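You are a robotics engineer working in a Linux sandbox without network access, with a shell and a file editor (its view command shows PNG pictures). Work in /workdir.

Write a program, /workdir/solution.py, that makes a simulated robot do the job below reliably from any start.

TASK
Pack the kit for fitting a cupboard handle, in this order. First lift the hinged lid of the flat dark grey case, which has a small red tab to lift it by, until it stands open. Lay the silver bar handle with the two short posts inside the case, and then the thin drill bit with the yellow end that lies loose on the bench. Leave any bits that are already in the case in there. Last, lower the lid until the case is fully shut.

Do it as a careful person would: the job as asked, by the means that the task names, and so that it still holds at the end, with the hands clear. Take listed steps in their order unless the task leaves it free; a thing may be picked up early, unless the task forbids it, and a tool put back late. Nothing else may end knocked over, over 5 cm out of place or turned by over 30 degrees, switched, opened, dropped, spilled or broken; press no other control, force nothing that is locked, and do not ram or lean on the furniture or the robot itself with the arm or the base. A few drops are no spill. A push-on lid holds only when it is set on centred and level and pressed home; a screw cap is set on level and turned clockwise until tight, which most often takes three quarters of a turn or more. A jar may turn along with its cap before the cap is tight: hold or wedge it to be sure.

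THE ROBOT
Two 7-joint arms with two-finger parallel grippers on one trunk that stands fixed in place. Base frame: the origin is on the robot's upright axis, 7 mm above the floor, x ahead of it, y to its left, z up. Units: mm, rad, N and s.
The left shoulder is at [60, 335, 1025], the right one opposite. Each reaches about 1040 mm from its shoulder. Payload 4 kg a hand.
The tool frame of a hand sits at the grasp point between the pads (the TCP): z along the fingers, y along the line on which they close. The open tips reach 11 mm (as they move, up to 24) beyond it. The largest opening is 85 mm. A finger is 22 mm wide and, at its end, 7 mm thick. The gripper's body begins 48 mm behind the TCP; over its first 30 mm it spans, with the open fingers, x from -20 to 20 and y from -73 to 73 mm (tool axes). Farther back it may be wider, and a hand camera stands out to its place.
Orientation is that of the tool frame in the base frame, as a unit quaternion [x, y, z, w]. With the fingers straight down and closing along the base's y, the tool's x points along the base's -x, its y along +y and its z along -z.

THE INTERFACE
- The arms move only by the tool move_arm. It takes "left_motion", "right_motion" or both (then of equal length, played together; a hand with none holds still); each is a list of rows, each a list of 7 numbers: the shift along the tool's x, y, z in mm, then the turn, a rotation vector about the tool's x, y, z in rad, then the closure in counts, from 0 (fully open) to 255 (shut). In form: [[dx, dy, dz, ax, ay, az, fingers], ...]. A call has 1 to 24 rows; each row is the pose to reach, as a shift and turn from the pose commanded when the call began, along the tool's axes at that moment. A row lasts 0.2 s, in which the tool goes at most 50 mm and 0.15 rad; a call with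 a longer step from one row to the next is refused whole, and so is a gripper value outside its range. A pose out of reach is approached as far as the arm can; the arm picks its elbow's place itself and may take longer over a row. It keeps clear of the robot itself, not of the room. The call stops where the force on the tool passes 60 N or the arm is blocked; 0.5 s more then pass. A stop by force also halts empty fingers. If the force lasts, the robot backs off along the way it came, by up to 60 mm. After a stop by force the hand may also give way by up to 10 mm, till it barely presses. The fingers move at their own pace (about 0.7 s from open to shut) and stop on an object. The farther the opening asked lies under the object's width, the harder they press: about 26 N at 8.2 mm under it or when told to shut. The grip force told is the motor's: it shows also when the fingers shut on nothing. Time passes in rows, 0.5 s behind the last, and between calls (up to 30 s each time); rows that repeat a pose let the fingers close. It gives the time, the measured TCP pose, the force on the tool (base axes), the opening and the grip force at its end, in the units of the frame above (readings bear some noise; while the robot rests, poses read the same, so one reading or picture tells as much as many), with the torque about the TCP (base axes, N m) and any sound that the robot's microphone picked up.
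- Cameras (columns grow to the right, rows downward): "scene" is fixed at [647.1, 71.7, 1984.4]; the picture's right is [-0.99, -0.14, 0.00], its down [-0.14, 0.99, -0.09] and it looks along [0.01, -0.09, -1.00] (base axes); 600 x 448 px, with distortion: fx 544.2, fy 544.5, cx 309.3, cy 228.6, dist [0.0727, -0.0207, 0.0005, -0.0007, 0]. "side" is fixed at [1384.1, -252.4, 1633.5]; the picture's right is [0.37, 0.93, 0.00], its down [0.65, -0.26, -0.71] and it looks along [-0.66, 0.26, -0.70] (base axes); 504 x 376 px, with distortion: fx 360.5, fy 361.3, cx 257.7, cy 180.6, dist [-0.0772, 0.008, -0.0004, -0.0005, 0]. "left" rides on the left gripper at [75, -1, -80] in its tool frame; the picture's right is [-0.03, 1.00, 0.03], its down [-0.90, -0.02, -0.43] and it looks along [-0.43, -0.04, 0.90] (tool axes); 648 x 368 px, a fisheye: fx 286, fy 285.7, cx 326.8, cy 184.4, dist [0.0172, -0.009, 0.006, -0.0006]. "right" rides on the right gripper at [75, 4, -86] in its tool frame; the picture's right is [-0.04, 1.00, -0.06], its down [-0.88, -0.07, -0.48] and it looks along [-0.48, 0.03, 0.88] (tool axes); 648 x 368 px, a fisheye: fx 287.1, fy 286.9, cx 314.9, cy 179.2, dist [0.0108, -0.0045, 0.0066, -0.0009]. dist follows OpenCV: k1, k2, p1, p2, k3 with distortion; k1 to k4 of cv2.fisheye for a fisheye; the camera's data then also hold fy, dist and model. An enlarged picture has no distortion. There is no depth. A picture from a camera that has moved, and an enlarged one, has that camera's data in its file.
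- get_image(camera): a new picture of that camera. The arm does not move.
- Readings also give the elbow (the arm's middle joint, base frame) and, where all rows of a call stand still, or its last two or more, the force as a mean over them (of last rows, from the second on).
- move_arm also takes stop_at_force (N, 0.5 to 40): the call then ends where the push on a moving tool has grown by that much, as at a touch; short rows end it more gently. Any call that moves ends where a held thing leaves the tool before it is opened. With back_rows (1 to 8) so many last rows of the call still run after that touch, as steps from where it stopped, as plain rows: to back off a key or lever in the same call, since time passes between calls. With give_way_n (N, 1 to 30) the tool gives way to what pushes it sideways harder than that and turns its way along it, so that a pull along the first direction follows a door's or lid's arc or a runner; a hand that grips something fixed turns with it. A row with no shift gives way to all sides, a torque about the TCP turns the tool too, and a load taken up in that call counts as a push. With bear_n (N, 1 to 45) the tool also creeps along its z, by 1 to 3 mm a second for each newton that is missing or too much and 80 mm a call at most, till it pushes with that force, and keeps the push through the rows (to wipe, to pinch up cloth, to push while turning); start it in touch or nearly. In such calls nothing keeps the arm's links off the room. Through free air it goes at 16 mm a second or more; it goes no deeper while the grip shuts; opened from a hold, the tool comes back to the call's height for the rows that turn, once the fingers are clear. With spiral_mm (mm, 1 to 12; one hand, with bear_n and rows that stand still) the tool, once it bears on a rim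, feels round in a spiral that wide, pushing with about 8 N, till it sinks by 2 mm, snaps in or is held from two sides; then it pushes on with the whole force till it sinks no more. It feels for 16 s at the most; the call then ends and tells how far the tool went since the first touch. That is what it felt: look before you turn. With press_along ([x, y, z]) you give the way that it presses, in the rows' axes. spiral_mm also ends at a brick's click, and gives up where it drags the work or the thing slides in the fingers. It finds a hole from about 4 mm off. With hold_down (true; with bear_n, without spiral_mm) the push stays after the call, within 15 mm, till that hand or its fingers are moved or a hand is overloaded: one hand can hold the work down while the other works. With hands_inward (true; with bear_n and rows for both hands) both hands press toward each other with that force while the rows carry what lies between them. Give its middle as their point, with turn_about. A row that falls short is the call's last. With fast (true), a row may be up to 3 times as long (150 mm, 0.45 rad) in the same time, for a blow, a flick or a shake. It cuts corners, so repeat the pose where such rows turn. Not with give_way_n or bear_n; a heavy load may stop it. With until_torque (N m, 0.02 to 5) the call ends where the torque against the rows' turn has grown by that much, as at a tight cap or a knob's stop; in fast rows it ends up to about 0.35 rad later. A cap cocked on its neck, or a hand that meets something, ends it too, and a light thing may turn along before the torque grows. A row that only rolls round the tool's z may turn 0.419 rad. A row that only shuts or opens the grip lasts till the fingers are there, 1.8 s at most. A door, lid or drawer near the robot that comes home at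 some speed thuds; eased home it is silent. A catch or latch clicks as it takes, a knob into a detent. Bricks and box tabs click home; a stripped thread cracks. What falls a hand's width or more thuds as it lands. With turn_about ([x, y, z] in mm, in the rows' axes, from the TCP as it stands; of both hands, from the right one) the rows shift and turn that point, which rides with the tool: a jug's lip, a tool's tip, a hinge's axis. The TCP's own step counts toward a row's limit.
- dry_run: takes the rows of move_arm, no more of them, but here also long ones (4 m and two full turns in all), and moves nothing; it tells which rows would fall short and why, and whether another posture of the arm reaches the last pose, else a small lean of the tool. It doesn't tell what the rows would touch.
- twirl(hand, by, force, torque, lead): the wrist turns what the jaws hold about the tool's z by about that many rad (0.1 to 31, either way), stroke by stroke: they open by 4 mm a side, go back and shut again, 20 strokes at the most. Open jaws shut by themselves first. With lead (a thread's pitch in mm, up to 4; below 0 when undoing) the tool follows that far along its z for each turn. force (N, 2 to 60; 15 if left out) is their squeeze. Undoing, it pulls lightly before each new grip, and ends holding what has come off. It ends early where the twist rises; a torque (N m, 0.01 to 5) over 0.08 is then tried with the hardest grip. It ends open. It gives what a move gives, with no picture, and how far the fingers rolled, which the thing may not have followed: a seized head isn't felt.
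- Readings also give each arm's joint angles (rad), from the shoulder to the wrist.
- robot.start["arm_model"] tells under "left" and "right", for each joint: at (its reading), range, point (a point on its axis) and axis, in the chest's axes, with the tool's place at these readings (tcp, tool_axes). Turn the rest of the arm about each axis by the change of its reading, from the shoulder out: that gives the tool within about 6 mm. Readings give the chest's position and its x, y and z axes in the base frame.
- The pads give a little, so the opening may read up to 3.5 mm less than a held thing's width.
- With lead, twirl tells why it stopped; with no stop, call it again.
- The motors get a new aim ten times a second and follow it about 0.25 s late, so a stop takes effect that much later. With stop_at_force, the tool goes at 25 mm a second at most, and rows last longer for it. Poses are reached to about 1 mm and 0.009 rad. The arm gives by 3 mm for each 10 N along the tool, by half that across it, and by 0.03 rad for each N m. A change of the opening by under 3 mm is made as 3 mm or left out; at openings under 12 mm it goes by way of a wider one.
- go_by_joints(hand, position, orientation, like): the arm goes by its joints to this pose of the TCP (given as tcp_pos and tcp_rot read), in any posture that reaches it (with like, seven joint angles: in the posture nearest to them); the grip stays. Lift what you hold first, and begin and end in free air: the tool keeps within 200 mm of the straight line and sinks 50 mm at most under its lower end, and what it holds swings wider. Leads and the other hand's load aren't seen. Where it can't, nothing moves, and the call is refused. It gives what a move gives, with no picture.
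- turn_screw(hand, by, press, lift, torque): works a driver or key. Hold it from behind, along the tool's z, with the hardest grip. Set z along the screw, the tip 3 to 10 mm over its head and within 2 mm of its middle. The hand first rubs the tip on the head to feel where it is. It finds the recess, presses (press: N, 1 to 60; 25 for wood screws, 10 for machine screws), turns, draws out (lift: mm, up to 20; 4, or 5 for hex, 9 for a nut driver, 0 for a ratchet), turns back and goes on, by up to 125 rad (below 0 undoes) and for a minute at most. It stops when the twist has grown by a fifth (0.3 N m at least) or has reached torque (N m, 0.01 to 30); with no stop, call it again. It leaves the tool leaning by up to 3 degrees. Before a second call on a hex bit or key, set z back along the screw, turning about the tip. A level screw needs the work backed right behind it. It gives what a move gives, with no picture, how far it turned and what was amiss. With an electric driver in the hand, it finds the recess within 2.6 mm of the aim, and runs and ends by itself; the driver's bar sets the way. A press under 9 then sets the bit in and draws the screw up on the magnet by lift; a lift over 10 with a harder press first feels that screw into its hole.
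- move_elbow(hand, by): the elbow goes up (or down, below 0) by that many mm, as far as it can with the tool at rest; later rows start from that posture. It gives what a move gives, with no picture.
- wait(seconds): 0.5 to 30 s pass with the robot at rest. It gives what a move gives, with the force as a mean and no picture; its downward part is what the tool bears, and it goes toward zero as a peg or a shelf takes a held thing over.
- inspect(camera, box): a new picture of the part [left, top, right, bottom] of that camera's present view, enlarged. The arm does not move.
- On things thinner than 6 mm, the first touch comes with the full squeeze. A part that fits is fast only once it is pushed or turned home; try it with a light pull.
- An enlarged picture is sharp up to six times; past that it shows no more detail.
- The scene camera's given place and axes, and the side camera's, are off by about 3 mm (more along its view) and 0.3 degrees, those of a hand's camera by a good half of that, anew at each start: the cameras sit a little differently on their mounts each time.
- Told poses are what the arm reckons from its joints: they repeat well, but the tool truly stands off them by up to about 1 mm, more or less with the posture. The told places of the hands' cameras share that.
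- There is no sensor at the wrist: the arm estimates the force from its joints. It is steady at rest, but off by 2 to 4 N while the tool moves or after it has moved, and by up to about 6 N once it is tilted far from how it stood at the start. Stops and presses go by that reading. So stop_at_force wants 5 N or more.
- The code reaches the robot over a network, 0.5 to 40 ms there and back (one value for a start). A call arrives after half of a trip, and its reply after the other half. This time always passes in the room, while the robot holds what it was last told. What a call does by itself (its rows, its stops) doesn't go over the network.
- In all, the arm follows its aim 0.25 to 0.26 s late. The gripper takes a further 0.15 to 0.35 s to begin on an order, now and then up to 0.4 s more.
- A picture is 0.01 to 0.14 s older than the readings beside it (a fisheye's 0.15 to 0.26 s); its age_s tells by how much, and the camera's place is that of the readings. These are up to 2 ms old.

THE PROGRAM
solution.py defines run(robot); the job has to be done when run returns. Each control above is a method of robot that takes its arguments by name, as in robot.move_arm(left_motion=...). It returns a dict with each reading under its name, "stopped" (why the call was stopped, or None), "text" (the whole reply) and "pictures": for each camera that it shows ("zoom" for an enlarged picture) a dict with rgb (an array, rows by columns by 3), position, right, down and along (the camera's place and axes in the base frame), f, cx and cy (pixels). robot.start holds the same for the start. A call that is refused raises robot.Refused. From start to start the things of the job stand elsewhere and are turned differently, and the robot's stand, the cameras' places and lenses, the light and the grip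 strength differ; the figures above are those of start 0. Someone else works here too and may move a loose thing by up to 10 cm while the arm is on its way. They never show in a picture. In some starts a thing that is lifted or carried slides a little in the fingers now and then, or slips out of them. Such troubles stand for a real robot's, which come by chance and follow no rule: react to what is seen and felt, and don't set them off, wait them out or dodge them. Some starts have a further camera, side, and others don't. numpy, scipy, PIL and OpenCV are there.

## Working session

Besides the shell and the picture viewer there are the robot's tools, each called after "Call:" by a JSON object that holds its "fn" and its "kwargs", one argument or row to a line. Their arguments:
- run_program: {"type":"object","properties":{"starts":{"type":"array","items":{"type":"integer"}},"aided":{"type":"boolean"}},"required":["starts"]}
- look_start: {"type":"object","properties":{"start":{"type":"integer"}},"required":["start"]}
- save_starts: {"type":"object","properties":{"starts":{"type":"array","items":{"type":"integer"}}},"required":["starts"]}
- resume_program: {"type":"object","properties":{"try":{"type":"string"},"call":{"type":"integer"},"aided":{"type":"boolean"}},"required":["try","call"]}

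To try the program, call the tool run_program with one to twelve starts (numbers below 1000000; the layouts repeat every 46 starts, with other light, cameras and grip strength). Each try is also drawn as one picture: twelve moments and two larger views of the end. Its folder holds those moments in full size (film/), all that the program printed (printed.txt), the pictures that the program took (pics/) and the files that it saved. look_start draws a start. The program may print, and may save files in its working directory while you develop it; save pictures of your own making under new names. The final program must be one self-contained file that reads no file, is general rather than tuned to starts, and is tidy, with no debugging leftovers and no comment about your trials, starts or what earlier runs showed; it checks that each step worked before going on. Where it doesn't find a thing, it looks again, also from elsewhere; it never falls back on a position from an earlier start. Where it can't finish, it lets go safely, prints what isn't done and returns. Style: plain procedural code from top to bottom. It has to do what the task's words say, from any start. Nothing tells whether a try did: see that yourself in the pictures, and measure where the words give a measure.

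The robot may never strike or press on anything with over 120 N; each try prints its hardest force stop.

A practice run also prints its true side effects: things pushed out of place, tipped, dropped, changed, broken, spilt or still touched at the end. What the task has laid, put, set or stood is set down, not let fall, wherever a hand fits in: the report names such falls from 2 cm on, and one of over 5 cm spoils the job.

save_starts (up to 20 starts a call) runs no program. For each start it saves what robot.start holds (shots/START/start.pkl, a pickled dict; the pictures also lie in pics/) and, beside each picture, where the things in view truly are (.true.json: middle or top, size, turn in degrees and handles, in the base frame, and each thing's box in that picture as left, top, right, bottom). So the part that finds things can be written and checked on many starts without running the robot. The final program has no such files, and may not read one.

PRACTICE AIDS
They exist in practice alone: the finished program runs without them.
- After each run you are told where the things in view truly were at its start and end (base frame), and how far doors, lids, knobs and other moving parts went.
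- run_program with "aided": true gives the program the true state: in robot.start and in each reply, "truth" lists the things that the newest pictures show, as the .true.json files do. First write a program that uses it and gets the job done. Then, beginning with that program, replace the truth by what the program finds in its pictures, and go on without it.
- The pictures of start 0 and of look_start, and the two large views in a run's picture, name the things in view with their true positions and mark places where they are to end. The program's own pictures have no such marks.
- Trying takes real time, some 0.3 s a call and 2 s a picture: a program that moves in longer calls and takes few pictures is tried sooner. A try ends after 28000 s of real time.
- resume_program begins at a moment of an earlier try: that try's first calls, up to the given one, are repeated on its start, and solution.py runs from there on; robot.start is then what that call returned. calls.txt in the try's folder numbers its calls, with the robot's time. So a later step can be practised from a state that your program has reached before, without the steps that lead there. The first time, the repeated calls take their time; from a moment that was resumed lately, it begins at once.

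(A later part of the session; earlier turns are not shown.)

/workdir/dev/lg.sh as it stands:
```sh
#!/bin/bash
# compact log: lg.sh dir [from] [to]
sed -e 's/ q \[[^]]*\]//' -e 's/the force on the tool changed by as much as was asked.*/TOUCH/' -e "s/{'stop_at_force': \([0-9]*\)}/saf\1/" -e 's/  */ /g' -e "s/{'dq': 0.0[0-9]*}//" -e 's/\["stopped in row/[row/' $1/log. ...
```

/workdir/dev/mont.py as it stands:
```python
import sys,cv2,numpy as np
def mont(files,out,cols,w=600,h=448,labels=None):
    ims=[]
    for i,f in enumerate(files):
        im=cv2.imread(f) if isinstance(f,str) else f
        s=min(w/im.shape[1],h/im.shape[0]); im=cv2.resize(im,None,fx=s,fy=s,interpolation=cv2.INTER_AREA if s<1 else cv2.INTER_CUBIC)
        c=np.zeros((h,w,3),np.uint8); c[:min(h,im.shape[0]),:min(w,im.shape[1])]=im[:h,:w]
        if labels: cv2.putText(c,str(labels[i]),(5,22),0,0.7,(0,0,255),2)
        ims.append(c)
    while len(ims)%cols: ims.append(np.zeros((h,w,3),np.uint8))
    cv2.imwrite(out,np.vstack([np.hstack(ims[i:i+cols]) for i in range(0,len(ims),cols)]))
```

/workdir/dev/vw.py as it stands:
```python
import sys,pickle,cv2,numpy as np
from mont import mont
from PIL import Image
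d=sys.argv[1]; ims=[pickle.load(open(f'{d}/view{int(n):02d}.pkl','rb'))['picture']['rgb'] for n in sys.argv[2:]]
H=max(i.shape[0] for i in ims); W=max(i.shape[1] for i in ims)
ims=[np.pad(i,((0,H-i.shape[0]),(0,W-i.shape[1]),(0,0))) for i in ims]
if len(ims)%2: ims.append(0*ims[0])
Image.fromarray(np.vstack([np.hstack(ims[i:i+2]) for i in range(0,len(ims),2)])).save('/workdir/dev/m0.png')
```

```bash
cd /workdir; ls runs | tail -8; grep -n "STEP\|laid\|carry_into\|plan_transfer\|PIC" runs/018_start17/log.txt | cut -c1-220 | head -50; cd dev; python3 vw.py ../runs/018_start17 12 13 14 15
```

```text
016_start44
017_start2
018_start14
018_start17
018_start2
018_start38
018_start40
018_start9
1:=== STEP survey
4:  PIC 1 scene T case [ 620.   84.  841. -104.] lid -0.0 H [ 707.1 -247.7  841.    36. ] B [ 520.  -220.6  841.    82. ]
5:  PIC 2 scene T case [ 620.   84.  841. -104.] lid -0.0 H [ 707.1 -247.7  841.    36. ] B [ 520.  -220.6  841.    82. ]
6:  PIC 3 side T case [ 620.   84.  841. -104.] lid -0.0 H [ 707.1 -247.7  841.    36. ] B [ 520.  -220.6  841.    82. ]
7:  PIC 4 scene T case [ 620.   84.  841. -104.] lid -0.0 H [ 707.1 -247.7  841.    36. ] B [ 520.  -220.6  841.    82. ]
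8:  PIC 5 scene T case [ 620.   84.  841. -104.] lid -0.0 H [ 707.1 -247.7  841.    36. ] B [ 520.  -220.6  841.    82. ]
10:  PIC 6 scene T case [ 620.   84.  841. -104.] lid -0.0 H [ 707.1 -247.7  841.    36. ] B [ 520.  -220.6  841.    82. ]
11:  PIC 7 scene T case [ 620.   84.  841. -104.] lid -0.0 H [ 707.1 -247.7  841.    36. ] B [ 520.  -220.6  841.    82. ]
14:=== STEP feel
21:=== STEP open
25:  PIC 8 left T case [ 620.   84.  841. -104.] lid -0.0 H [ 707.1 -247.7  841.    36. ] B [ 520.  -220.6  841.    82. ]
73:  PIC 9 right T case [ 620.   85.  841. -104.] lid 19.2 H [ 707.1 -247.7  841.    36. ] B [ 520.  -220.6  841.    82. ]
79:  PIC 10 left T case [ 623.   91.  841. -104.] lid 95.6 H [ 707.1 -247.7  841.    36. ] B [ 520.  -220.6  841.    82. ]
84:  PIC 11 left T case [ 623.   91.  841. -104.] lid 95.6 H [ 707.1 -247.7  841.    36. ] B [ 520.  -220.6  841.    82. ]
87:=== STEP handle
88:plan_transfer ['handle'] {'cost': 1.29, 'hand': 'right', 'grasp': [0.17, 0.0, -0.98], 'way': array([628.7,  51. , 889.4, 346.3])} 0.4s
93:  PIC 12 right T case [ 623.   91.  841. -104.] lid 95.6 H [ 707.1 -247.7  841.    36. ] B [ 520.  -220.6  841.    82. ]
103:  PIC 13 right T case [ 623.   91.  841. -104.] lid 95.6 H [634.1  51.4 886.  -14. ] B [ 520.  -220.6  841.    82. ]
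106:laid 16.45448397337077 [1.5 1.8 2. ]
110:carry_into_case ['handle'] -> True case [623.3  92.5 841.4 256.3] real 335
112:  PIC 14 right T case [ 623.   91.  841. -104.] lid 95.6 H [627.1  31.4 845.  -14. ] B [ 520.  -220.6  841.    82. ]
116:=== STEP bit
117:plan_transfer ['bit'] {'cost': 1.26, 'hand': 'left', 'grasp': [-0.17, 0.0, -0.98], 'way': array([717.6,  65.6, 889.4, 166.4])} 0.2s
120:  PIC 15 left T case [ 623.   91.  841. -104.] lid 95.6 H [627.1  31.4 845.  -14. ] B [ 520.  -220.6  841.    82. ]
128:  PIC 16 left T case [ 623.   91.  841. -104.] lid 95.6 H [627.1  31.4 845.  -14. ] B [718.9  66.3 883.  167. ]
131:laid 2.8544839733707477 [-1.6  1.3  1.2]
135:carry_into_case ['bit'] -> True case [626.7  93.8 841.4 256.4] real 397
137:  PIC 17 left T case [ 623.   91.  841. -104.] lid 95.6 H [627.1  31.4 845.  -14. ] B [720.7  64.6 845.  166. ]
141:=== STEP shut
145:  PIC 18 left T case [ 623.   91.  841. -104.] lid 95.6 H [627.1  31.4 845.  -14. ] B [720.7  64.6 845.  166. ]
157:  PIC 19 left T case [ 627.  104.  841. -104.] lid 2.6 H [630.9  43.4 845.  -15. ] B [724.7  77.6 845.  166. ]
```

View /workdir/dev/m0.png

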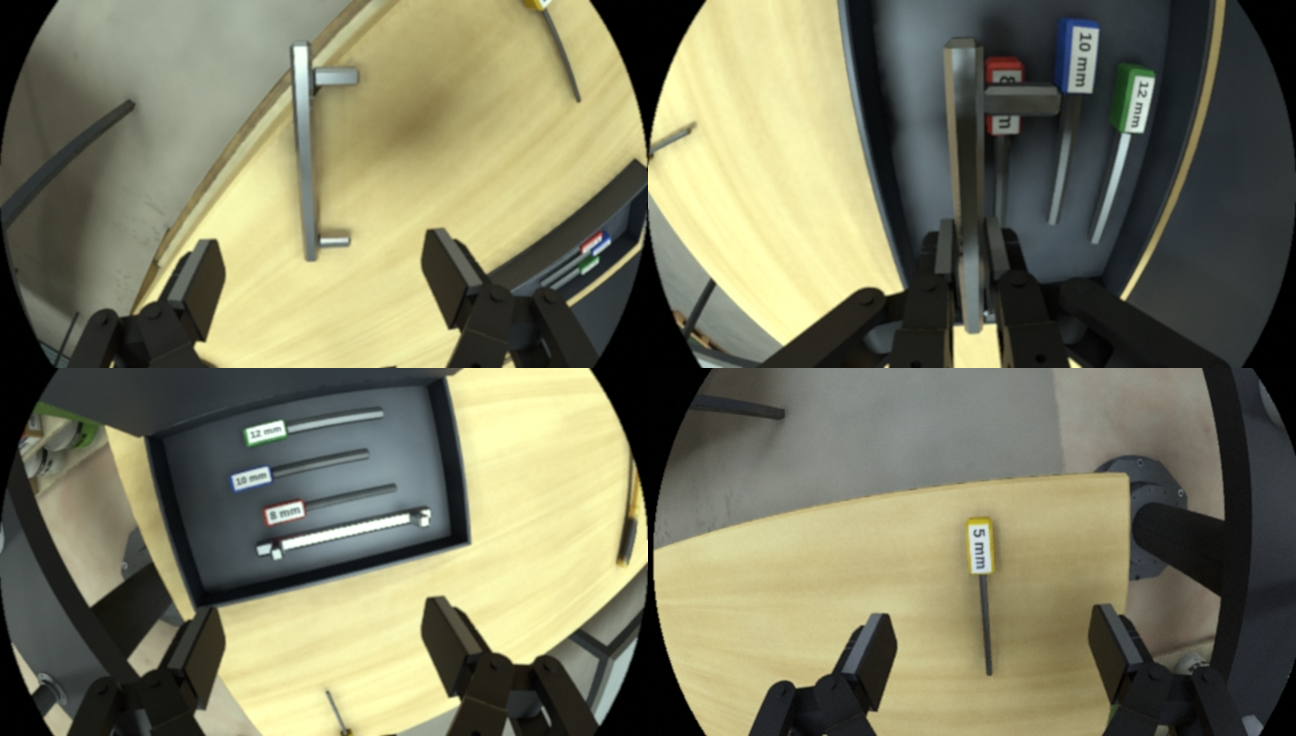

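```bash
cd /workdir; grep -n "STEP" runs/018_start38/log.txt; a=$(grep -n "STEP handle" runs/018_start38/log.txt | cut -d: -f1); b=$(grep -n "STEP bit" runs/018_start38/log.txt | cut -d: -f1); W=190 dev/lg.sh runs/018_start38 $a $b
```

```text
1:=== STEP survey
14:=== STEP feel
21:=== STEP open
107:=== STEP handle
165:=== STEP bit
193:=== STEP shut
=== STEP handle
plan_transfer ['handle'] {'cost': 4.05, 'hand': 'right', 'grasp': [-0.34, 0.0, -0.94], 'way': array([677.2, 143.8, 898.6, 190.6])} 0.4s
 65 go_b l n0 t133 [ 661.4 145.5 1115.3] F [-2.4 0.5 -0.4] w 85.3 0.1  
 66 go_b l n0 t140 [ 301.6 330. 1166.1] F [-1.3 -0.8 2.3] w 85.3 0.0  
 67 go_b r n0 t144 [ 729. -160.2 942.5] F [ 0.3 -0.4 -1. ] w 0.0 29.8  
 68 move r n1 t146 [ 729.1 -159.9 942.8] F [ 0.4 -0.3 -0.3] w 85.3 0.0 
 PIC 13 right T case [660. 171. 851. -80.] lid 98.7 H [ 733.9 -132. 851. -104. ] B [714.2 37. 851. -48. ]
see handle [(0.78, array([ 733.2, -130.5, 850.6, 256.3])), (0.39, array([ 778.6, -208.1, 850.6, 155.9]))]
 70 move r n1 t148 [ 729.1 -159.9 942.8] F [ 0.4 -0.3 -0.3] w 35.9 0.0 
 71 move r n4 t149 [ 732.1 -133.5 896.2] F [ 0. 0.2 -1.7] w 35.9 0.1 
 72 move r n5 t151 [ 732.6 -133.4 877.8] F [-0.1 -0.8 -0.7] w 35.9 0.1 saf8 
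 73 move r n1 t152 [ 732.6 -133.6 878.8] F [-0.3 -1.7 -1. ] w 0.0 30.7 
 74 move r n1 t153 [ 732.6 -133.6 878.8] F [-0.3 -1.7 -1. ] w 19.9 0.0 
 75 move r n6 t155 [ 727.3 -157.5 944.2] F [ 0.5 -0.3 -0.5] w 19.9 0.0 
 76 move r n1 t156 [ 727.4 -157.4 944.2] F [ 0.2 -0.1 0. ] w 85.3 0.0 
carry_into_case ['handle'] -> False case [661.8 171.5 850.6 -79.4] real 344
 PIC 14 right T case [660. 171. 851. -80.] lid 98.7 H [ 687. -101.6 851. -106. ] B [714.2 37. 851. -48. ]
see handle [(0.66, array([ 688.6, -101.2, 850.6, 255.1])), (0.43, array([ 636.7, -195.7, 850.6, 225.3]))]
plan_transfer ['handle'] {'cost': 2.44, 'hand': 'left', 'grasp': [0.34, 0.13, -0.93], 'way': array([678.8, 135. , 898.6, 10.6])} 0.4s
 78 go_b r n0 t162 [ 292. -263. 1166.5] F [-1.6 0.9 0. ] w 85.3 0.1  
 79 go_b l n0 t168 [683.6 -71.5 943.6] F [0.6 1.4 1.8] w 85.3 0.1  
 PIC 15 left T case [660. 171. 851. -80.] lid 98.7 H [ 687. -101.6 851. -106. ] B [714.2 37. 851. -48. ]
see handle [(0.63, array([ 688.5, -104.2, 850.6, 254.6])), (0.29, array([704. , -55.3, 850.6, 247.4]))]
 81 move l n1 t170 [683.4 -71.5 943.8] F [0.6 1.4 1.7] w 36.3 0.0 
 82 move l n4 t171 [ 686.7 -101.1 899. ] F [-2.4 1.3 1.2] w 36.3 0.0 
 83 move l n5 t173 [ 686.1 -100.1 878.9] F [0.6 0.4 2. ] w 36.3 0.1 saf8 
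 84 move l n1 t174 [ 686.1 -100.1 879.3] F [0.9 0.3 1.2] w 11.5 37.5 
 85 move l n4 t175 [686.3 -99.8 927.2] F [-0.6 2. 1.5] w 0.0 27.1 ['stopped in row 4 (left hand): the held thing left the tool; the commanded pose is now the measured one']
 86 move l n1 t176 [686.2 -99.6 926.8] F [-0.7 1.6 1.6] w 19.9 0.1 
 87 move l n6 t178 [684. -74.2 992.1] F [-1.1 1. 0.9] w 19.9 0.0 
 88 move l n1 t180 [684. -74.2 991.9] F [-1. 0.9 1. ] w 85.3 0.1 
carry_into_case ['handle'] -> False case [661.8 171.5 850.6 -79.4] real 385
 PIC 16 left T case [660. 171. 851. -80.] lid 98.7 H [ 692.2 -100.9 851. -109. ] B [714.2 37. 851. -48. ]
see handle [(0.69, array([ 693.7, -101. , 850.6, 251.6])), (0.28, array([ 683.7, -125.8, 850.6, 256.3]))]
plan_transfer ['handle'] {'cost': 3.03, 'hand': 'left', 'grasp': [0.34, 0.13, -0.93], 'way': array([678.8, 135. , 898.6, 10.6])} 0.4s
 90 go_b l n0 t182 [690.5 -71.1 943.9] F [ 2.9 -0.2 0.9] w 85.3 0.0  
 PIC 17 left T case [660. 171. 851. -80.] lid 98.7 H [ 692.2 -100.9 851. -109. ] B [714.2 37. 851. -48. ]
see handle [(0.64, array([ 693.6, -102.9, 850.6, 251.6])), (0.31, array([711.7, -51.8, 850.6, 244.1]))]
 92 move l n1 t184 [690.5 -71.2 943.3] F [ 2.3 -0.5 1.4] w 35.9 0.1 
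 93 move l n4 t186 [691.7 -99.3 899. ] F [-0.9 -1.4 2.3] w 35.9 0.1 
 94 move l n5 t187 [691.7 -98.3 879.2] F [1.9 0.8 1. ] w 35.9 0.0 saf8 
 95 move l n1 t189 [691.7 -98.4 879.6] F [ 1.6 0.3 -0.3] w 11.5 38.1 
 96 move l n4 t190 [691.9 -97.9 925.8] F [ 0.4 1.3 -0.7] w 11.5 38.0 
 97 move l n24 t195 [581.8 119.3 927.2] F [-3. 0.6 0.5] w 11.5 37.6 
 98 move l n24 t201 [676.8 130.6 927.2] F [-1.1 0.6 0.3] w 11.5 37.9 
 PIC 18 left T case [660. 171. 851. -80.] lid 98.7 H [678.2 133.7 898. 10. ] B [714.2 37. 851. -48. ]
 100 move l n1 t201 [676.4 131.6 926.6] F [-0.8 -0.1 0.9] w 11.5 37.6 
 101 move l n16 t205 [676.9 131.1 894.8] F [-1.7 0.4 0.4] w 11.5 37.2 saf7 [row 14 (left hand): TOUCH
laid 12.185442013929332 [-1.7 0.4 0.4]
 102 move l n1 t206 [676.6 131. 895.6] F [-2.2 0.5 1.8] w 19.9 0.0 
 103 move l n6 t208 [653.8 117.8 960.8] F [-1.1 1. 0.4] w 19.9 0.1 
 104 move l n1 t209 [654.4 117.6 960.6] F [-2.8 0.2 1.3] w 85.3 0.2 
carry_into_case ['handle'] -> True case [661.8 171.5 850.6 -79.4] real 445
 105 go_b l n0 t222 [ 670. 142.7 1020.4] F [-1.3 0. -0.2] w 85.3 0.1  
 PIC 19 left T case [660. 171. 851. -80.] lid 98.7 H [681.4 113.7 855. 11. ] B [714.2 37. 851. -48. ]
match [1. 0.]
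look_into_case [] -> case [661.4 171.5 850.6 -79. ] real 463
see handle [(0.45, array([792.3, 193.2, 850.6, 281.9])), (0.33, array([756.2, 87.4, 850.6, 222.4]))]
=== STEP bit
```

```bash
cd /workdir; W=150 dev/lg.sh runs/018_start2 20 62
```

```text
feel_height [] -> True case [768.1 92.8 846.1 291.2] real 63
=== STEP open
plan_work_place [] {'cost': 3.37} 5.3s
 15 go_b l n0 t46 [786.2 46. 954.9] F [ 2.2 2.6 -1.9] w 0.0 33.8  
 16 move l n1 t47 [786.1 46. 955.1] F [ 2. 2.6 -2. ] w 85.2 0.0 
 PIC 8 left T case [770. 92. 846. -69.] lid -0.0 H [ 864.4 -210.8 846. -168. ] B [ 635.3 -113.5 846. -156. ]
match [0.5 0.9]
check_case ['left'] -> True case [768.1 91.2 846.1 291.5] real 91
 18 move l n1 t49 [786.1 46. 955. ] F [ 2.1 2.7 -2.1] w 62.4 0.1 
 19 move l n2 t50 [797.8 16.8 919.7] F [1.8 2.1 0.5] w 62.4 0.1 
 20 move l n12 t53 [800.7 9.9 898.1] F [ 1.9 2.4 -0.8] w 62.4 0.0 saf12 
 21 move l n1 t54 [800.6 9.4 899.2] F [4.3 3.6 1.1] w 50.1 42.7 
take_shut_tab ['left'] -> True case [767.4 93.1 846.1 291.5] real 102
 22 move l n1 t55 [800.5 9.8 899.5] F [ 3.4 3.3 -4.5] w 50.1 43.0 
 23 go_b r n0 t61 [ 821. -57.1 1027. ] F [ 0.5 -4.8 -3.4] w 85.2 0.0  
 24 go_b r n0 t62 [812.7 -57.7 913.6] F [ 0.6 -4.2 -3.2] w 85.2 0.0  
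 25 move r n1 t63 [812.7 -57.5 913.1] F [ 1.2 -4.6 -3.5] w 0.0 34.9 
 26 move r n3 t64 [812.1 -57.1 874.2] F [ 0.1 -5.3 -4.2] w 0.0 34.9 
 27 move r n9 t67 [796. -15.6 873.1] F [ 0.8 -4. -2.9] w 0.0 34.6 saf12 
lift 0.0 push 0.0 [0. 0. 0.] [0. 0. 0.] [0. 0. 0.]
 28 move l n1 t67 [802.5 7.8 901.4] F [ 0. 7.2 -2.2] w 50.1 42.7 
 28 move r n1 t67 [796.6 -14.3 873.3] F [ 2.1 -9.4 -3.9] w 0.0 34.4 
lift -2.3 push 5.5 [ 1.7 -1.3 -0.4] [0.6 1.3 0.2] [ 1.3 -5.4 -1. ]
 29 move l n1 t68 [803.6 7.3 900.6] F [-5. 12.8 -3.1] w 50.1 42.8 
 29 move r n1 t68 [796.1 -14.8 873.8] F [ 5.7 -12.5 -4. ] w 0.0 34.2 
lift -1.4 push 9.7 [ 2.8 -1.8 -1.2] [0.1 0.8 0.7] [ 4.9 -8.5 -1.1]
 30 move l n1 t69 [804.4 6.5 899.8] F [-7.4 16.5 -4. ] w 50.1 42.7 
 30 move r n1 t69 [796.5 -15.3 873.3] F [ 8.9 -17.2 -3.3] w 0.0 34.4 
lift -0.5 push 15.3 [ 3.6 -2.6 -2. ] [0.5 0.3 0.2] [ 8.1 -13.2 -0.4]
 31 move l n1 t70 [804.5 7.2 899.9] F [-9. 17.4 -4.2] w 50.1 43.3 
 31 move r n1 t70 [796.2 -14.5 873.7] F [ 11.3 -20.3 -2.1] w 0.0 34.3 
lift -0.3 push 19.0 [ 3.7 -1.9 -1.9] [0.2 1.1 0.6] [ 10.5 -16.3 0.8]
 32 move l n1 t70 [803.5 8.8 900.1] F [-8.9 18.9 -4.8] w 50.1 43.3 
 32 move r n1 t70 [795.2 -12.9 873.9] F [ 12.2 -20.4 -0.6] w 0.0 34.8 
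lift 0.3 push 19.4 [ 2.7 -0.3 -1.7] [-0.8 2.7 0.8] [ 11.4 -16.4 2.3]
 33 move l n1 t71 [803.9 9.6 900.3] F [-8.4 18.8 -5.3] w 50.1 42.9 
 33 move r n1 t71 [795.2 -12.4 874.2] F [ 12.2 -20.4 -0.2] w 0.0 34.6 
lift 0.8 push 19.4 [ 3.1 0.5 -1.5] [-0.8 3.2 1.1] [ 11.4 -16.4 2.7]
 34 move l n1 t72 [803.2 10.5 899.7] F [-9.2 19. -4.4] w 50.1 43.1 
 34 move r n1 t72 [794.4 -11.2 873.6] F [ 12.2 -20.8 -0.3] w 0.0 34.3 
lift -0.1 push 19.8 [ 2.4 1.4 -2.1] [-1.6 4.4 0.5] [ 11.4 -16.8 2.6]
 35 move l n1 t72 [802.7 10.9 899.6] F [-7.1 18.7 -5.5] w 50.1 42.7 
 35 move r n1 t72 [793.8 -10.7 873.5] F [ 11.3 -19.8 0.2] w 0.0 34.7 
```

```bash
cd /workdir; sed -n '33,36p;60,75p' runs/018_start2/log.txt | grep -v "move r" | cut -c1-330; grep -n "release_catch\|stopped\|reach" runs/018_start2/log.txt | cut -c1-260 | head -12; sed -n '115,150p' runs/018_start2/log.txt | grep -v "move r" | cut -c1-150 | tail -12
```

```text
  22 move l n1 t55 [800.5   9.8 899.5] F [ 3.4  3.3 -4.5] w 50.1 43.0 q [-0.2  1.1  0.   0.6 -0.6  1.1 -2. ]  
  23 go_b r n0 t61 [ 821.   -57.1 1027. ] F [ 0.5 -4.8 -3.4] w 85.2 0.0 q [ 0.   1.2  0.   0.5  1.1  1.3 -1.7] {'dq': 0.01} 
  24 go_b r n0 t62 [812.7 -57.7 913.6] F [ 0.6 -4.2 -3.2] w 85.2 0.0 q [-0.   1.3  0.   0.5  1.1  1.3 -1.7] {'dq': 0.03} 
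lift -0.1 push 19.8 [ 2.4  1.4 -2.1] [-1.6  4.4  0.5] [ 11.4 -16.8   2.6]
  35 move l n1 t72 [802.7  10.9 899.6] F [-7.1 18.7 -5.5] w 50.1 42.7 q [-0.2  1.2  0.   0.5 -0.6  1.2 -2. ]  
lift 1.0 push 18.6 [ 1.9  1.8 -2.2] [-2.2  4.9  0.4] [ 10.5 -15.8   3.1]
  36 move l n1 t73 [802.4  11.6 899.9] F [-6.3 17.2 -7.2] w 50.1 43.8 q [-0.2  1.2  0.   0.5 -0.6  1.2 -2. ]  
lift 2.7 push 18.5 [ 1.6  2.5 -1.9] [-2.4  5.4  0.5] [  9.9 -16.    3.1]
  37 move l n1 t74 [802.2  12.  899.9] F [-5.3 17.5 -7.8] w 50.1 43.0 q [-0.2  1.2  0.   0.5 -0.6  1.2 -2. ]  
lift 3.3 push 18.1 [ 1.4  2.9 -1.9] [-2.6  5.8  0.5] [  7.7 -16.4   3.8]
  38 move l n1 t74 [802.7  12.1 899.8] F [-4.3 16.2 -7.5] w 50.1 42.9 q [-0.2  1.2  0.   0.5 -0.5  1.2 -2. ]  
lift 3.0 push 16.9 [ 1.9  3.  -2. ] [-2.1  5.8  0.5] [  7.  -15.4   4.9]
  39 move l n1 t75 [802.9  12.  899.9] F [-5.4 16.7 -4.7] w 50.1 42.4 q [-0.2  1.2  0.   0.5 -0.5  1.2 -2. ]  
lift 0.2 push 16.6 [ 2.1  2.9 -1.9] [-1.9  5.8  0.5] [  8.2 -14.6   3.7]
18:  13 move l n14 t33 [772.   91.8 916.1] F [1.7 1.  0.7] w 0.0 33.0 q [-0.3  1.   0.   0.6 -0.   1.2  0. ] {'stop_at_force': 7} ["stopped in row 11 (left hand): the force on the tool changed by as much as was asked; the commanded pose now lies on the row's l
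76:  40 move l n1 t76 [802.7  11.3 899.9] F [ 4.   2.1 -3.6] w 50.1 42.7 q [-0.2  1.2  0.   0.5 -0.5  1.2 -2. ]  ['stops so far: 1', 'stopped in row 1 (left hand): the arm was blocked (hand on the other arm); the commanded pose is now the measured one']
77:  40 move r n1 t76 [793.9 -10.6 873. ] F [ 1.  -5.9 -3.8] w 0.0 34.7 q [ 0.1  1.3  0.1  0.7  1.1  1.2 -1.9]  ['stops so far: 1', 'stopped in row 1 (left hand): the arm was blocked (hand on the other arm); the commanded pose is now the measured one']
78:release_catch ['left'] -> False case [767.4  93.1 846.1 291.5] real 175
135:  68 move l n1 t121 [803.5  15.  899. ] F [ 0.7  1.  -2.5] w 50.1 42.7 q [-0.2  1.2  0.   0.5 -0.5  1.2 -2. ]  ['stops so far: 2', 'stopped in row 1 (left hand): the arm was blocked (hand on the other arm); the commanded pose is now the measured one']
136:  68 move r n1 t121 [794.   -6.5 872.5] F [ 1.1 -5.1 -3.2] w 0.0 34.5 q [ 0.1  1.3  0.1  0.7  1.1  1.2 -1.8]  ['stops so far: 2', 'stopped in row 1 (left hand): the arm was blocked (hand on the other arm); the commanded pose is now the measured one']
137:release_catch ['left'] -> False case [768.6  96.7 846.1 291.1] real 305
195:  97 move l n1 t176 [805.4  20.8 898.8] F [ 3.2  2.1 -3.5] w 50.1 42.2 q [-0.2  1.2  0.   0.4 -0.5  1.2  1.1]  ['stops so far: 3', 'stopped in row 1 (left hand): the arm was blocked (hand on the other arm); the commanded pose is now the measured one']
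196:  97 move r n1 t176 [795.8  -0.4 872.9] F [ 1.8 -4.8 -4.6] w 0.0 35.1 q [ 0.1  1.3  0.1  0.7  1.1  1.1 -1.8]  ['stops so far: 3', 'stopped in row 1 (left hand): the arm was blocked (hand on the other arm); the commanded pose is now the measured one']
197:release_catch ['left'] -> False case [771.5 103.9 846.1 290.5] real 452
261:  128 move l n1 t232 [809.4  21.6 904.7] F [ 1.4  4.6 -3.8] w 50.1 43.1 q [-0.2  1.2  0.   0.4 -0.6  1.2 -2. ]  ['stops so far: 4', 'stopped in row 1 (left hand): the arm was blocked (hand on the other arm); the commanded pose is now the measured one']
262:  128 move r n1 t232 [797.6   0.9 872.1] F [ 2.  -7.  -5.9] w 0.0 34.3 q [ 0.1  1.3  0.1  0.8  1.2  1.1 -1.9]  ['stops so far: 4', 'stopped in row 1 (left hand): the arm was blocked (hand on the other arm); the commanded pose is now the measured one']
  70 go_b r n0 t129 [ 298.3 -292.7 1165.9] F [ 1.8 -0.8 -0.8] w 0.0 35.4 q [ 0.1 -0.2  0.   1.7  0.   1.6 -0. ] {'dq': 0.02} ['stops so far: 2']
  71 move l n1 t130 [803.8  15.2 900.1] F [ 1.8  2.1 -0.2] w 68.4 0.0 q [-0.2  1.2  0.   0.5 -0.5  1.2 -2. ]  ['stops so far: 2']
  72 move l n4 t131 [794.8  39.  937.4] F [ 3.5  1.6 -1. ] w 68.4 0.0 q [-0.2  1.1  0.   0.5 -0.5  1.2 -2. ]  ['stops so far: 2']
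plan_work_place [] {'cost': 3.36} 5.2s
  73 go_b l n0 t146 [ 788.4   48.9 1070. ] F [ 2.7  2.6 -1.2] w 68.4 0.1 q [-0.2  0.9 -0.   0.7 -0.5  1.2  1.2] {'dq': 0.04} ['stops so far: 2']
  74 go_b l n0 t147 [786.9  49.7 954.7] F [ 4.   0.5 -0.8] w 68.4 0.0 q [-0.2  1.   0.   0.7 -0.6  1.2  1.2] {'dq': 0.01} ['stops so far: 2']
  75 move l n1 t149 [786.9  49.8 954.7] F [ 3.8  0.5 -0.6] w 85.2 0.1 q [-0.2  1.   0.   0.7 -0.6  1.2  1.2]  ['stops so far: 2']
  PIC 10 left T case [772. 100. 846. -70.] lid -0.0 H [ 864.4 -210.8  846.  -168. ] B [ 635.3 -113.5  846.  -156. ]
match [0.4 0.9]
check_case ['left'] -> True case [772.2 102.1 846.1 290.5] real 372
  77 move l n1 t150 [786.9  49.8 954.7] F [ 3.9  0.6 -0.7] w 62.4 0.1 q [-0.2  1.   0.   0.7 -0.6  1.2  1.2]  ['stops so far: 2']
  78 move l n2 t151 [800.   27.1 920.7] F [ 2.7  2.8 -2.7] w 62.4 0.0 q [-0.2  1.1  0.   0.5 -0.6  1.2  1.2]  ['stops so far: 2']
```

```bash
cd /workdir; a=$(grep -n "STEP handle" runs/018_start9/log.txt | cut -d: -f1); W=175 dev/lg.sh runs/018_start9 $a $((a+62))
```

```text
=== STEP handle
plan_transfer ['handle'] None 0.3s
plan_draw ['handle'] {'cost': 2.14, 'hand': 'right', 'tools': [0.41, 0.1, -0.91], 'goal': array([ 765.5, -148.1, 857.6, 260.7])} 0.3s
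 153 go_b r n0 t269 [ 706.6 -176.8 1400.3] F [ 0.5 0.7 -1.6] w 85.1 0.1  ['stops so far: 3']
 154 go_b r n0 t272 [ 799.7 -154.9 959.4] F [ 0.2 0.3 -0.2] w 85.1 0.1  ['stops so far: 3']
 PIC 16 right T case [608. 56. 857. 72.] lid 94.8 H [ 834.2 -146. 857. -99. ] B [513.7 -69.1 857. -16. ]
see handle [(0.75, array([ 835.7, -145.9, 857.6, 261.2])), (0.32, array([ 810. , -234.2, 857.6, 64.5]))]
 156 go_b r n0 t273 [ 809.4 -152.7 959. ] F [ 0.7 -0.7 0.9] w 85.1 0.0  ['stops so far: 3']
 157 move r n1 t275 [ 809.7 -152.7 959.3] F [1.5 0.1 0.9] w 0.0 33.6 ['stops so far: 3']
 158 move r n4 t276 [ 838.8 -146.2 908.3] F [ 0.5 -0.7 -0.6] w 0.0 33.4 ['stops so far: 3']
 159 move r n8 t278 [ 838.8 -145.3 895.5] F [-0.1 -0.1 1.5] w 0.0 33.2 saf7 ['stops so far: 3', "stopped in row 8 (right hand): TOUCH
 160 move r n12 t281 [ 781.9 -144.6 895.4] F [ 4.1 1. 10.2] w 0.0 33.9 {'bear_n': 12} ['stops so far: 3']
 161 move r n7 t283 [ 745.2 -153.3 955.2] F [ 0.5 0.6 -0.4] w 0.0 33.9 ['stops so far: 3']
 162 move r n1 t285 [ 745.7 -154.1 955.3] F [ 0.6 1.5 -0.2] w 84.7 0.0 ['stops so far: 3']
draw_along [] -> True case [608.4 56. 857.6 72.2] real 719
 PIC 17 right T case [608. 56. 857. 72.] lid 94.8 H [ 776. -145.2 857. -89. ] B [513.7 -69.1 857. -16. ]
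see handle [(0.77, array([ 777.4, -145.3, 857.6, 271.6])), (0.33, array([712.1, -84. , 857.6, 186.9]))]
plan_transfer ['handle'] None 0.8s
plan_draw ['handle'] {'cost': 4.58, 'hand': 'right', 'tools': [0.25, 0.06, -0.97], 'goal': array([ 787.7, -106.6, 857.6, 271.6])} 0.2s
 164 go_b r n0 t288 [ 763.1 -151.4 962.9] F [ 0.9 -0.2 -1.1] w 84.7 0.1  ['stops so far: 3']
 PIC 18 right T case [608. 56. 857. 72.] lid 94.8 H [ 776. -145.2 857. -89. ] B [513.7 -69.1 857. -16. ]
see handle [(0.8, array([ 778.8, -145.3, 857.6, 271.7])), (0.37, array([ 759.9, -255.2, 857.6, 58.3]))]
 166 go_b r n0 t290 [ 764.2 -151.2 963.4] F [ 0.2 -0.5 -0.8] w 84.7 0.0  ['stops so far: 3']
 167 move r n1 t292 [ 764.1 -151.2 963.2] F [ 0.1 -0.4 -0.7] w 0.0 35.2 ['stops so far: 3']
 168 move r n4 t293 [ 783.2 -146.8 907.5] F [ 1.4 -1. 0.4] w 0.0 35.6 ['stops so far: 3']
 169 move r n7 t295 [ 782.5 -146.9 895.4] F [ 1.3 -0.6 0.4] w 0.0 35.5 saf7 ['stops so far: 3', "stopped in row 7 (right hand): TOUCH
 170 move r n12 t298 [ 794.5 -108.1 895. ] F [-0.1 1.5 11.1] w 0.0 34.4 {'bear_n': 12} ['stops so far: 3']
 171 move r n7 t300 [ 772.5 -114.5 959.4] F [0.5 0.9 0. ] w 0.0 35.1 ['stops so far: 3']
 172 move r n1 t302 [ 772.4 -114.3 959.3] F [0.8 0.6 0. ] w 85.1 0.0 ['stops so far: 3']
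draw_along [] -> True case [608.4 56. 857.6 72.2] real 756
 PIC 19 right T case [608. 56. 857. 72.] lid 94.8 H [ 787. -107. 857. -90.] B [513.7 -69.1 857. -16. ]
see handle [(0.82, array([ 789. , -107.2, 857.6, 270.7])), (0.49, array([ 752.1, -203. , 857.6, 30.2]))]
plan_transfer ['handle'] None 0.8s
plan_draw ['handle'] {'cost': 3.68, 'hand': 'right', 'tools': [0.25, 0.08, -0.97], 'goal': array([ 769. , -141.8, 857.6, 270.7])} 0.2s
 174 go_b r n0 t304 [ 777.3 -108.2 962.7] F [ 1.3 -0.3 -1.9] w 85.1 0.1  ['stops so far: 3']
 PIC 20 right T case [608. 56. 857. 72.] lid 94.8 H [ 787. -107. 857. -90.] B [513.7 -69.1 857. -16. ]
see handle [(0.82, array([ 789.2, -107. , 857.6, 270.8])), (0.23, array([ 768. , -217.1, 857.6, 247.1]))]
 176 go_b r n0 t306 [ 777.3 -108.3 963.1] F [ 1.4 -0.4 -1.8] w 85.1 0.1  ['stops so far: 3']
 177 move r n1 t307 [ 777.3 -108.3 963. ] F [ 1.4 -0.3 -1.9] w 0.0 22.3 ['stops so far: 3']
 178 move r n4 t309 [ 795.7 -103.3 907.8] F [ 1.4 -0.3 0.2] w 0.0 22.7 ['stops so far: 3']
 179 move r n8 t311 [ 795.4 -102.3 895.2] F [ 0.5 -0.7 1.8] w 0.0 23.0 saf7 ['stops so far: 3', "stopped in row 8 (right hand): TOUCH
 180 move r n12 t314 [ 778.1 -133.9 895.1] F [ 3.7 3.7 10.1] w 0.0 33.9 {'bear_n': 12} ['stops so far: 3']
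 181 move r n7 t316 [ 754.8 -144.7 959.4] F [ 1.3 0.6 -0.7] w 0.0 22.7 ['stops so far: 3']
 182 move r n1 t318 [ 754.8 -143.8 959.5] F [ 1. 0.2 -0.5] w 85.1 0.0 ['stops so far: 3']
draw_along [] -> True case [608.4 56. 857.6 72.2] real 792
 PIC 21 right T case [608. 56. 857. 72.] lid 94.8 H [ 766. -142.5 857. -88. ] B [513.7 -69.1 857. -16. ]
see handle [(0.76, array([ 768.5, -142.5, 857.6, 272.7])), (0.38, array([ 743.6, -253.7, 857.6, 48.4]))]
plan_transfer ['handle'] None 0.8s
plan_draw ['handle'] {'cost': 4.91, 'hand': 'right', 'tools': [0.25, 0.07, -0.97], 'goal': array([ 788.5, -107.9, 857.6, 272.7])} 0.2s
 184 go_b r n0 t320 [ 753.9 -148.1 963.5] F [ 1.6 0.2 -0.5] w 85.1 0.1  ['stops so far: 3']
 PIC 22 right T case [608. 56. 857. 72.] lid 94.8 H [ 766. -142.5 857. -88. ] B [513.7 -69.1 857. -16. ]
see handle [(0.81, array([ 768.1, -143.5, 857.6, 272.4])), (0.38, array([ 750.5, -257.4, 857.6, 57.6]))]
 186 go_b r n0 t322 [ 753. -149.5 963.3] F [1.2 0.1 0.2] w 85.1 0.0  ['stops so far: 3']
 187 move r n1 t323 [ 753. -149.4 963.5] F [1.1 0.2 0.2] w 0.0 25.7 ['stops so far: 3']
 188 move r n4 t325 [ 771.2 -145.4 907.6] F [0.6 2.1 0.1] w 0.0 25.6 ['stops so far: 3']
 189 move r n7 t327 [ 771.1 -144.4 895.1] F [-0.3 0.6 1.4] w 0.0 33.5 saf7 ['stops so far: 3', "stopped in row 7 (right hand): TOUCH
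 190 move r n12 t330 [ 792.2 -110.2 895.2] F [ 0.6 0. 13.5] w 0.0 33.7 {'bear_n': 12} ['stops so far: 3']
 191 move r n7 t332 [ 770.3 -115.4 960.7] F [ 1.2 -0.7 -0.7] w 0.0 26.0 ['stops so far: 3']
 192 move r n1 t334 [ 770.3 -115.5 960.3] F [ 1.3 -0.5 -0.7] w 85.1 0.0 ['stops so far: 3']
draw_along [] -> True case [608.4 56. 857.6 72.2] real 827
 PIC 23 right T case [608. 56. 857. 72.] lid 94.8 H [ 786. -109.8 857. -91. ] B [513.7 -69.1 857. -16. ]
see handle [(0.82, array([ 787.8, -109.4, 857.6, 269.6])), (0.49, array([ 750.2, -205.2, 857.6, 29.7]))]
plan_transfer ['handle'] None 0.7s
```

```bash
cd /workdir; grep -h "blocked\|passed its limit" runs/*/log.txt | sed 's/.*stopped in row [0-9]* //' | cut -c1-90 | sort | uniq -c; grep -l "hand on the other arm" runs/*/log.txt;  grep -n "release_catch\|blocked\|plan_work\|slide_case" runs/018_start9/log.txt | cut -c1-230; ls runs/018_start2 runs/018_start2/film | head -50
```

```text
     10 (left hand): the arm was blocked (hand on the other arm); the commanded pose is now the me
      6 (right hand): the arm was blocked; the commanded pose is now the measured one']
      2 (right hand): the force on the tool passed its limit at 62 N (the readings are from after 
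runs/011_start85/log.txt
runs/018_start2/log.txt
22:plan_work_place [] {'cost': 10.84, 'hand': 'left', 'pinch': [0.17, 0.0, -0.98], 'way': array([608.5,  91.8, 857.6,  71.8])} 2.8s
37:slide_case [] -> True case [609.   92.6 857.6  72. ] real 115
96:  52 move l n1 t106 [640.2 186.2 885. ] F [-0.1  0.8 -1.7] w 0.0 22.7 q [ 0.2  1.2 -0.1  0.9 -0.9  1.7  2.2]  ['stops so far: 1', 'stopped in row 1 (right hand): the arm was blocked; the commanded pose is now the measured one']
97:  52 move r n1 t106 [637.6 170.  912.4] F [ 2.  -0.3 -2.8] w 49.9 43.7 q [ 0.6  0.9 -0.1  1.   0.5  0.8  2.2]  ['stops so far: 1', 'stopped in row 1 (right hand): the arm was blocked; the commanded pose is now the measured one'
98:release_catch ['right'] -> False case [607.6  84.5 857.6  72.4] real 217
160:  82 move l n1 t148 [640.6 178.6 883.9] F [-1.4 -0.2 -2.6] w 0.0 22.6 q [ 0.2  1.2 -0.1  0.9 -0.9  1.7  2.2]  ['stops so far: 2', 'stopped in row 1 (right hand): the arm was blocked; the commanded pose is now the measured one'
161:  82 move r n1 t148 [637.6 162.  913.4] F [-2.4 -1.3 -3.5] w 49.9 43.9 q [ 0.6  0.9 -0.1  1.   0.5  0.8  2.2]  ['stops so far: 2', 'stopped in row 1 (right hand): the arm was blocked; the commanded pose is now the measured one
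162:release_catch ['right'] -> False case [608.6  76.3 857.6  72.3] real 345
224:  112 move l n1 t194 [640.6 170.7 883.9] F [ 0.7  0.3 -2.2] w 0.0 22.5 q [ 0.2  1.2 -0.   0.9 -0.9  1.7  2.2]  ['stops so far: 3', 'stopped in row 1 (right hand): the arm was blocked; the commanded pose is now the measured one
225:  112 move r n1 t194 [637.4 154.2 912.8] F [-0.7 -0.5 -1.4] w 49.9 43.4 q [ 0.6  0.9 -0.1  1.   0.6  0.8  2.1]  ['stops so far: 3', 'stopped in row 1 (right hand): the arm was blocked; the commanded pose is now the measured on
226:release_catch ['right'] -> False case [608.4  68.4 857.6  72.2] real 475
281:release_catch ['right'] -> True case [608.8  59.9 857.6  72.1] real 597
runs/018_start2:
calls.txt
film
film.png
log.txt
maps.pkl
pics
printed.txt
solution.py
view01.pkl
view02.pkl
view03.pkl
view04.pkl
view05.pkl
view06.pkl
view07.pkl
view08.pkl
view09.pkl
view10.pkl
view11.pkl
view12.pkl

runs/018_start2/film:
00_0s.png
01_16s.png
02_20s.png
03_53s.png
04_72s.png
05_93s.png
06_113s.png
07_146s.png
08_172s.png
09_228s.png
10_275s.png
11_306s.png
```

```bash
cd /workdir; W=120 dev/lg.sh runs/018_start9 38 98 | grep -v " move l n1"; W=120 dev/lg.sh runs/018_start9 245 283 | grep "^lift"
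```

```text
 26 go_b l n0 t68 [ 301. 329.5 1165.6] F [-0.2 -1.9 -0.4] w 68.0 0.1  
 27 go_b r n0 t75 [624.4 140.7 966.1] F [ 0.9 0.4 -0.3] w 85.1 0.0  
 PIC 9 right T case [608. 93. 857. 72.] lid -0.0 H [ 834.2 -146. 857. -99. ] B [513.7 -69.1 857. -16. ]
match [0.4 0.7]
check_case ['right'] -> True case [608.2 86.4 857.6 72.4] real 132
 29 move r n1 t76 [624.2 140.8 966.1] F [ 0.9 0.3 -0.5] w 62.5 0.1 
 30 move r n2 t77 [632.4 162.1 932.1] F [ 0.7 2.2 -0.4] w 62.5 0.0 
 31 move r n12 t80 [634.9 170.8 908.4] F [ 0.2 -0.3 -0.8] w 62.5 0.1 saf12 
 32 move r n1 t82 [635.1 171. 908.9] F [-1.4 -0.7 1. ] w 49.9 43.9 
take_shut_tab ['right'] -> True case [607.6 84.5 857.6 72.4] real 144
 33 move r n1 t83 [635.2 170.4 911. ] F [-0.7 -1.1 -6.7] w 49.9 44.2 
 34 go_b l n0 t89 [654.9 233.2 924.9] F [-1.6 -1.3 -2.1] w 68.0 0.2  
 36 move l n3 t92 [654.7 234.4 884.8] F [-0.9 -1.4 -0.7] w 0.0 22.6 
lift 0.0 push 0.0 [0. 0. 0.] [0. 0. 0.] [0. 0. 0.]
 38 move r n1 t95 [636.3 172.1 912.1] F [-2.4 -3.6 -3.6] w 49.9 44.2 
lift 0.5 push 5.5 [ 1.2 1.3 -0.7] [-1.3 -1.8 -0.9] [ 2.7 4.9 -1. ]
 39 move r n1 t96 [637.9 173.1 910.9] F [-3.3 -9.5 -1.7] w 49.9 44.2 
lift -1.4 push 10.2 [ 2.8 2.3 -1.9] [ 0.1 -1.3 -1.8] [5. 9.1 0.1]
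 40 move r n1 t97 [638.4 173.5 910.8] F [ -7.8 -15.7 -0.7] w 49.9 44.2 
lift -2.4 push 14.4 [ 3.3 2.7 -2. ] [-0.1 -0.5 -1.5] [ 8.3 12.5 -2.6]
 41 move r n1 t97 [638.7 172.5 912. ] F [ -8.9 -18.5 -1.4] w 49.9 44.1 
lift -1.7 push 20.1 [ 3.6 1.7 -0.8] [ 0.5 -1.7 -0.5] [ 9.6 18. -3.6]
 42 move r n1 t98 [637.9 171.4 912.8] F [ -9.5 -19.5 -2.1] w 49.9 44.3 
lift -1.0 push 21.0 [2.8 0.6 0. ] [-0.6 -2.7 0.5] [11.6 18.3 -3. ]
 43 move r n1 t99 [637.4 170.1 914. ] F [-10. -18.6 -3.7] w 49.9 43.4 
lift 0.6 push 21.0 [ 2.3 -0.7 1.2] [-1.2 -3.9 1.6] [11.4 18.4 -2.7]
 44 move r n1 t100 [637.2 168.7 914.9] F [ -8.5 -17.7 -5.8] w 49.9 43.5 
lift 2.7 push 19.9 [ 2.1 -2.1 2.1] [-1.3 -5.6 1.7] [10.3 17.6 0.6]
 45 move r n1 t100 [636.6 168.6 915.2] F [ -8. -16.9 -7.8] w 49.9 43.7 
lift 4.7 push 18.6 [ 1.5 -2.2 2.4] [-1.8 -5.7 2.1] [10.1 16.3 2.6]
 46 move r n1 t101 [636.3 168.5 915.2] F [ -7. -16.1 -9.7] w 49.9 43.9 
lift 6.6 push 18.1 [ 1.2 -2.3 2.4] [-1.9 -5.6 1.8] [10.1 15.8 4.3]
 47 move r n1 t102 [636.4 168.2 914.5] F [ -6.2 -15.2 -10.7] w 49.9 44.2 
lift 7.6 push 17.2 [ 1.3 -2.6 1.7] [-2.1 -6. 1.1] [ 8.4 15.4 5.4]
 48 move r n1 t102 [636.3 168.5 913.9] F [ -5.5 -14.5 -10.2] w 49.9 43.4 
lift 7.1 push 16.6 [ 1.2 -2.3 1.1] [-1.9 -5.9 0.5] [ 6.9 15.2 5.9]
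 49 move r n1 t103 [636.5 168.6 913.6] F [ -5.7 -14. -10.2] w 49.9 43.7 
lift 7.1 push 15.9 [ 1.4 -2.2 0.8] [-1.8 -5.8 0.2] [ 7.8 14.2 6.4]
 50 move r n1 t104 [636.7 169.1 912.9] F [ -6.1 -14.9 -10.5] w 49.9 43.7 
lift 7.4 push 15.6 [ 1.6 -1.7 0.1] [-1.7 -5.5 -0.5] [ 7.1 14.1 6.2]
 51 move r n1 t104 [637. 169.8 913.1] F [ -5.4 -15.4 -10.1] w 49.9 44.2 
lift 7.0 push 15.8 [ 1.9 -1. 0.3] [-1.7 -5. -0.4] [ 6.7 14.5 5.6]
 52 move r n1 t106 [637.6 170. 912.4] F [ 2. -0.3 -2.8] w 49.9 43.7 ['stops so far: 1', 'stopped in row 1 (right hand): 
release_catch ['right'] -> False case [607.6 84.5 857.6 72.4] real 217
lift 0.0 push 0.0 [0. 0. 0.] [0. 0. 0.] [0. 0. 0.]
lift -0.4 push 5.9 [ 1.7 0.9 -0.7] [ 0.3 -1.2 -1.2] [1.4 5.7 0.4]
lift -0.4 push 11.8 [ 2.1 1.2 -1.6] [ 0.5 -0.8 -1.8] [ 5. 10.8 0.1]
lift -2.6 push 18.9 [ 2.2 1.5 -1.4] [ 0.3 -0.6 -1.3] [ 8.4 17.1 -2.2]
lift -0.8 push 21.6 [ 2.2 0.3 -0.3] [ 0.1 -1.4 -0.2] [ 9.7 19.6 -3.6]
lift 0.4 push 22.7 [ 1.7 -1.2 0.8] [-0.6 -3.3 0.6] [ 9.2 20.9 -2.3]
lift 1.9 push 21.0 [ 0.7 -2.8 2.3] [-1.5 -4.6 1.9] [ 9.3 19.1 -2.4]
lift 4.1 push 20.0 [ 0. -4. 2.8] [-1.8 -5.8 2.2] [ 7.7 18.5 -0.3]
lift 6.1 push 18.2 [-0.1 -4.2 3.3] [-1.9 -5.9 2.4] [ 7.2 16.8 2.5]
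lift 8.9 push 16.5 [-0.1 -4.5 3.8] [-1.6 -6.1 2.5] [ 5.3 15.6 5.7]
lift 9.2 push 15.8 [ 0. -4.4 2.9] [-1.7 -6.4 1.7] [ 6. 14.7 6.4]
lift -1.2 push 16.3 [ 0.3 -1.6 17.7] [-1.7 -3.7 -3.1] [ 9.4 14.1 2.9]
```

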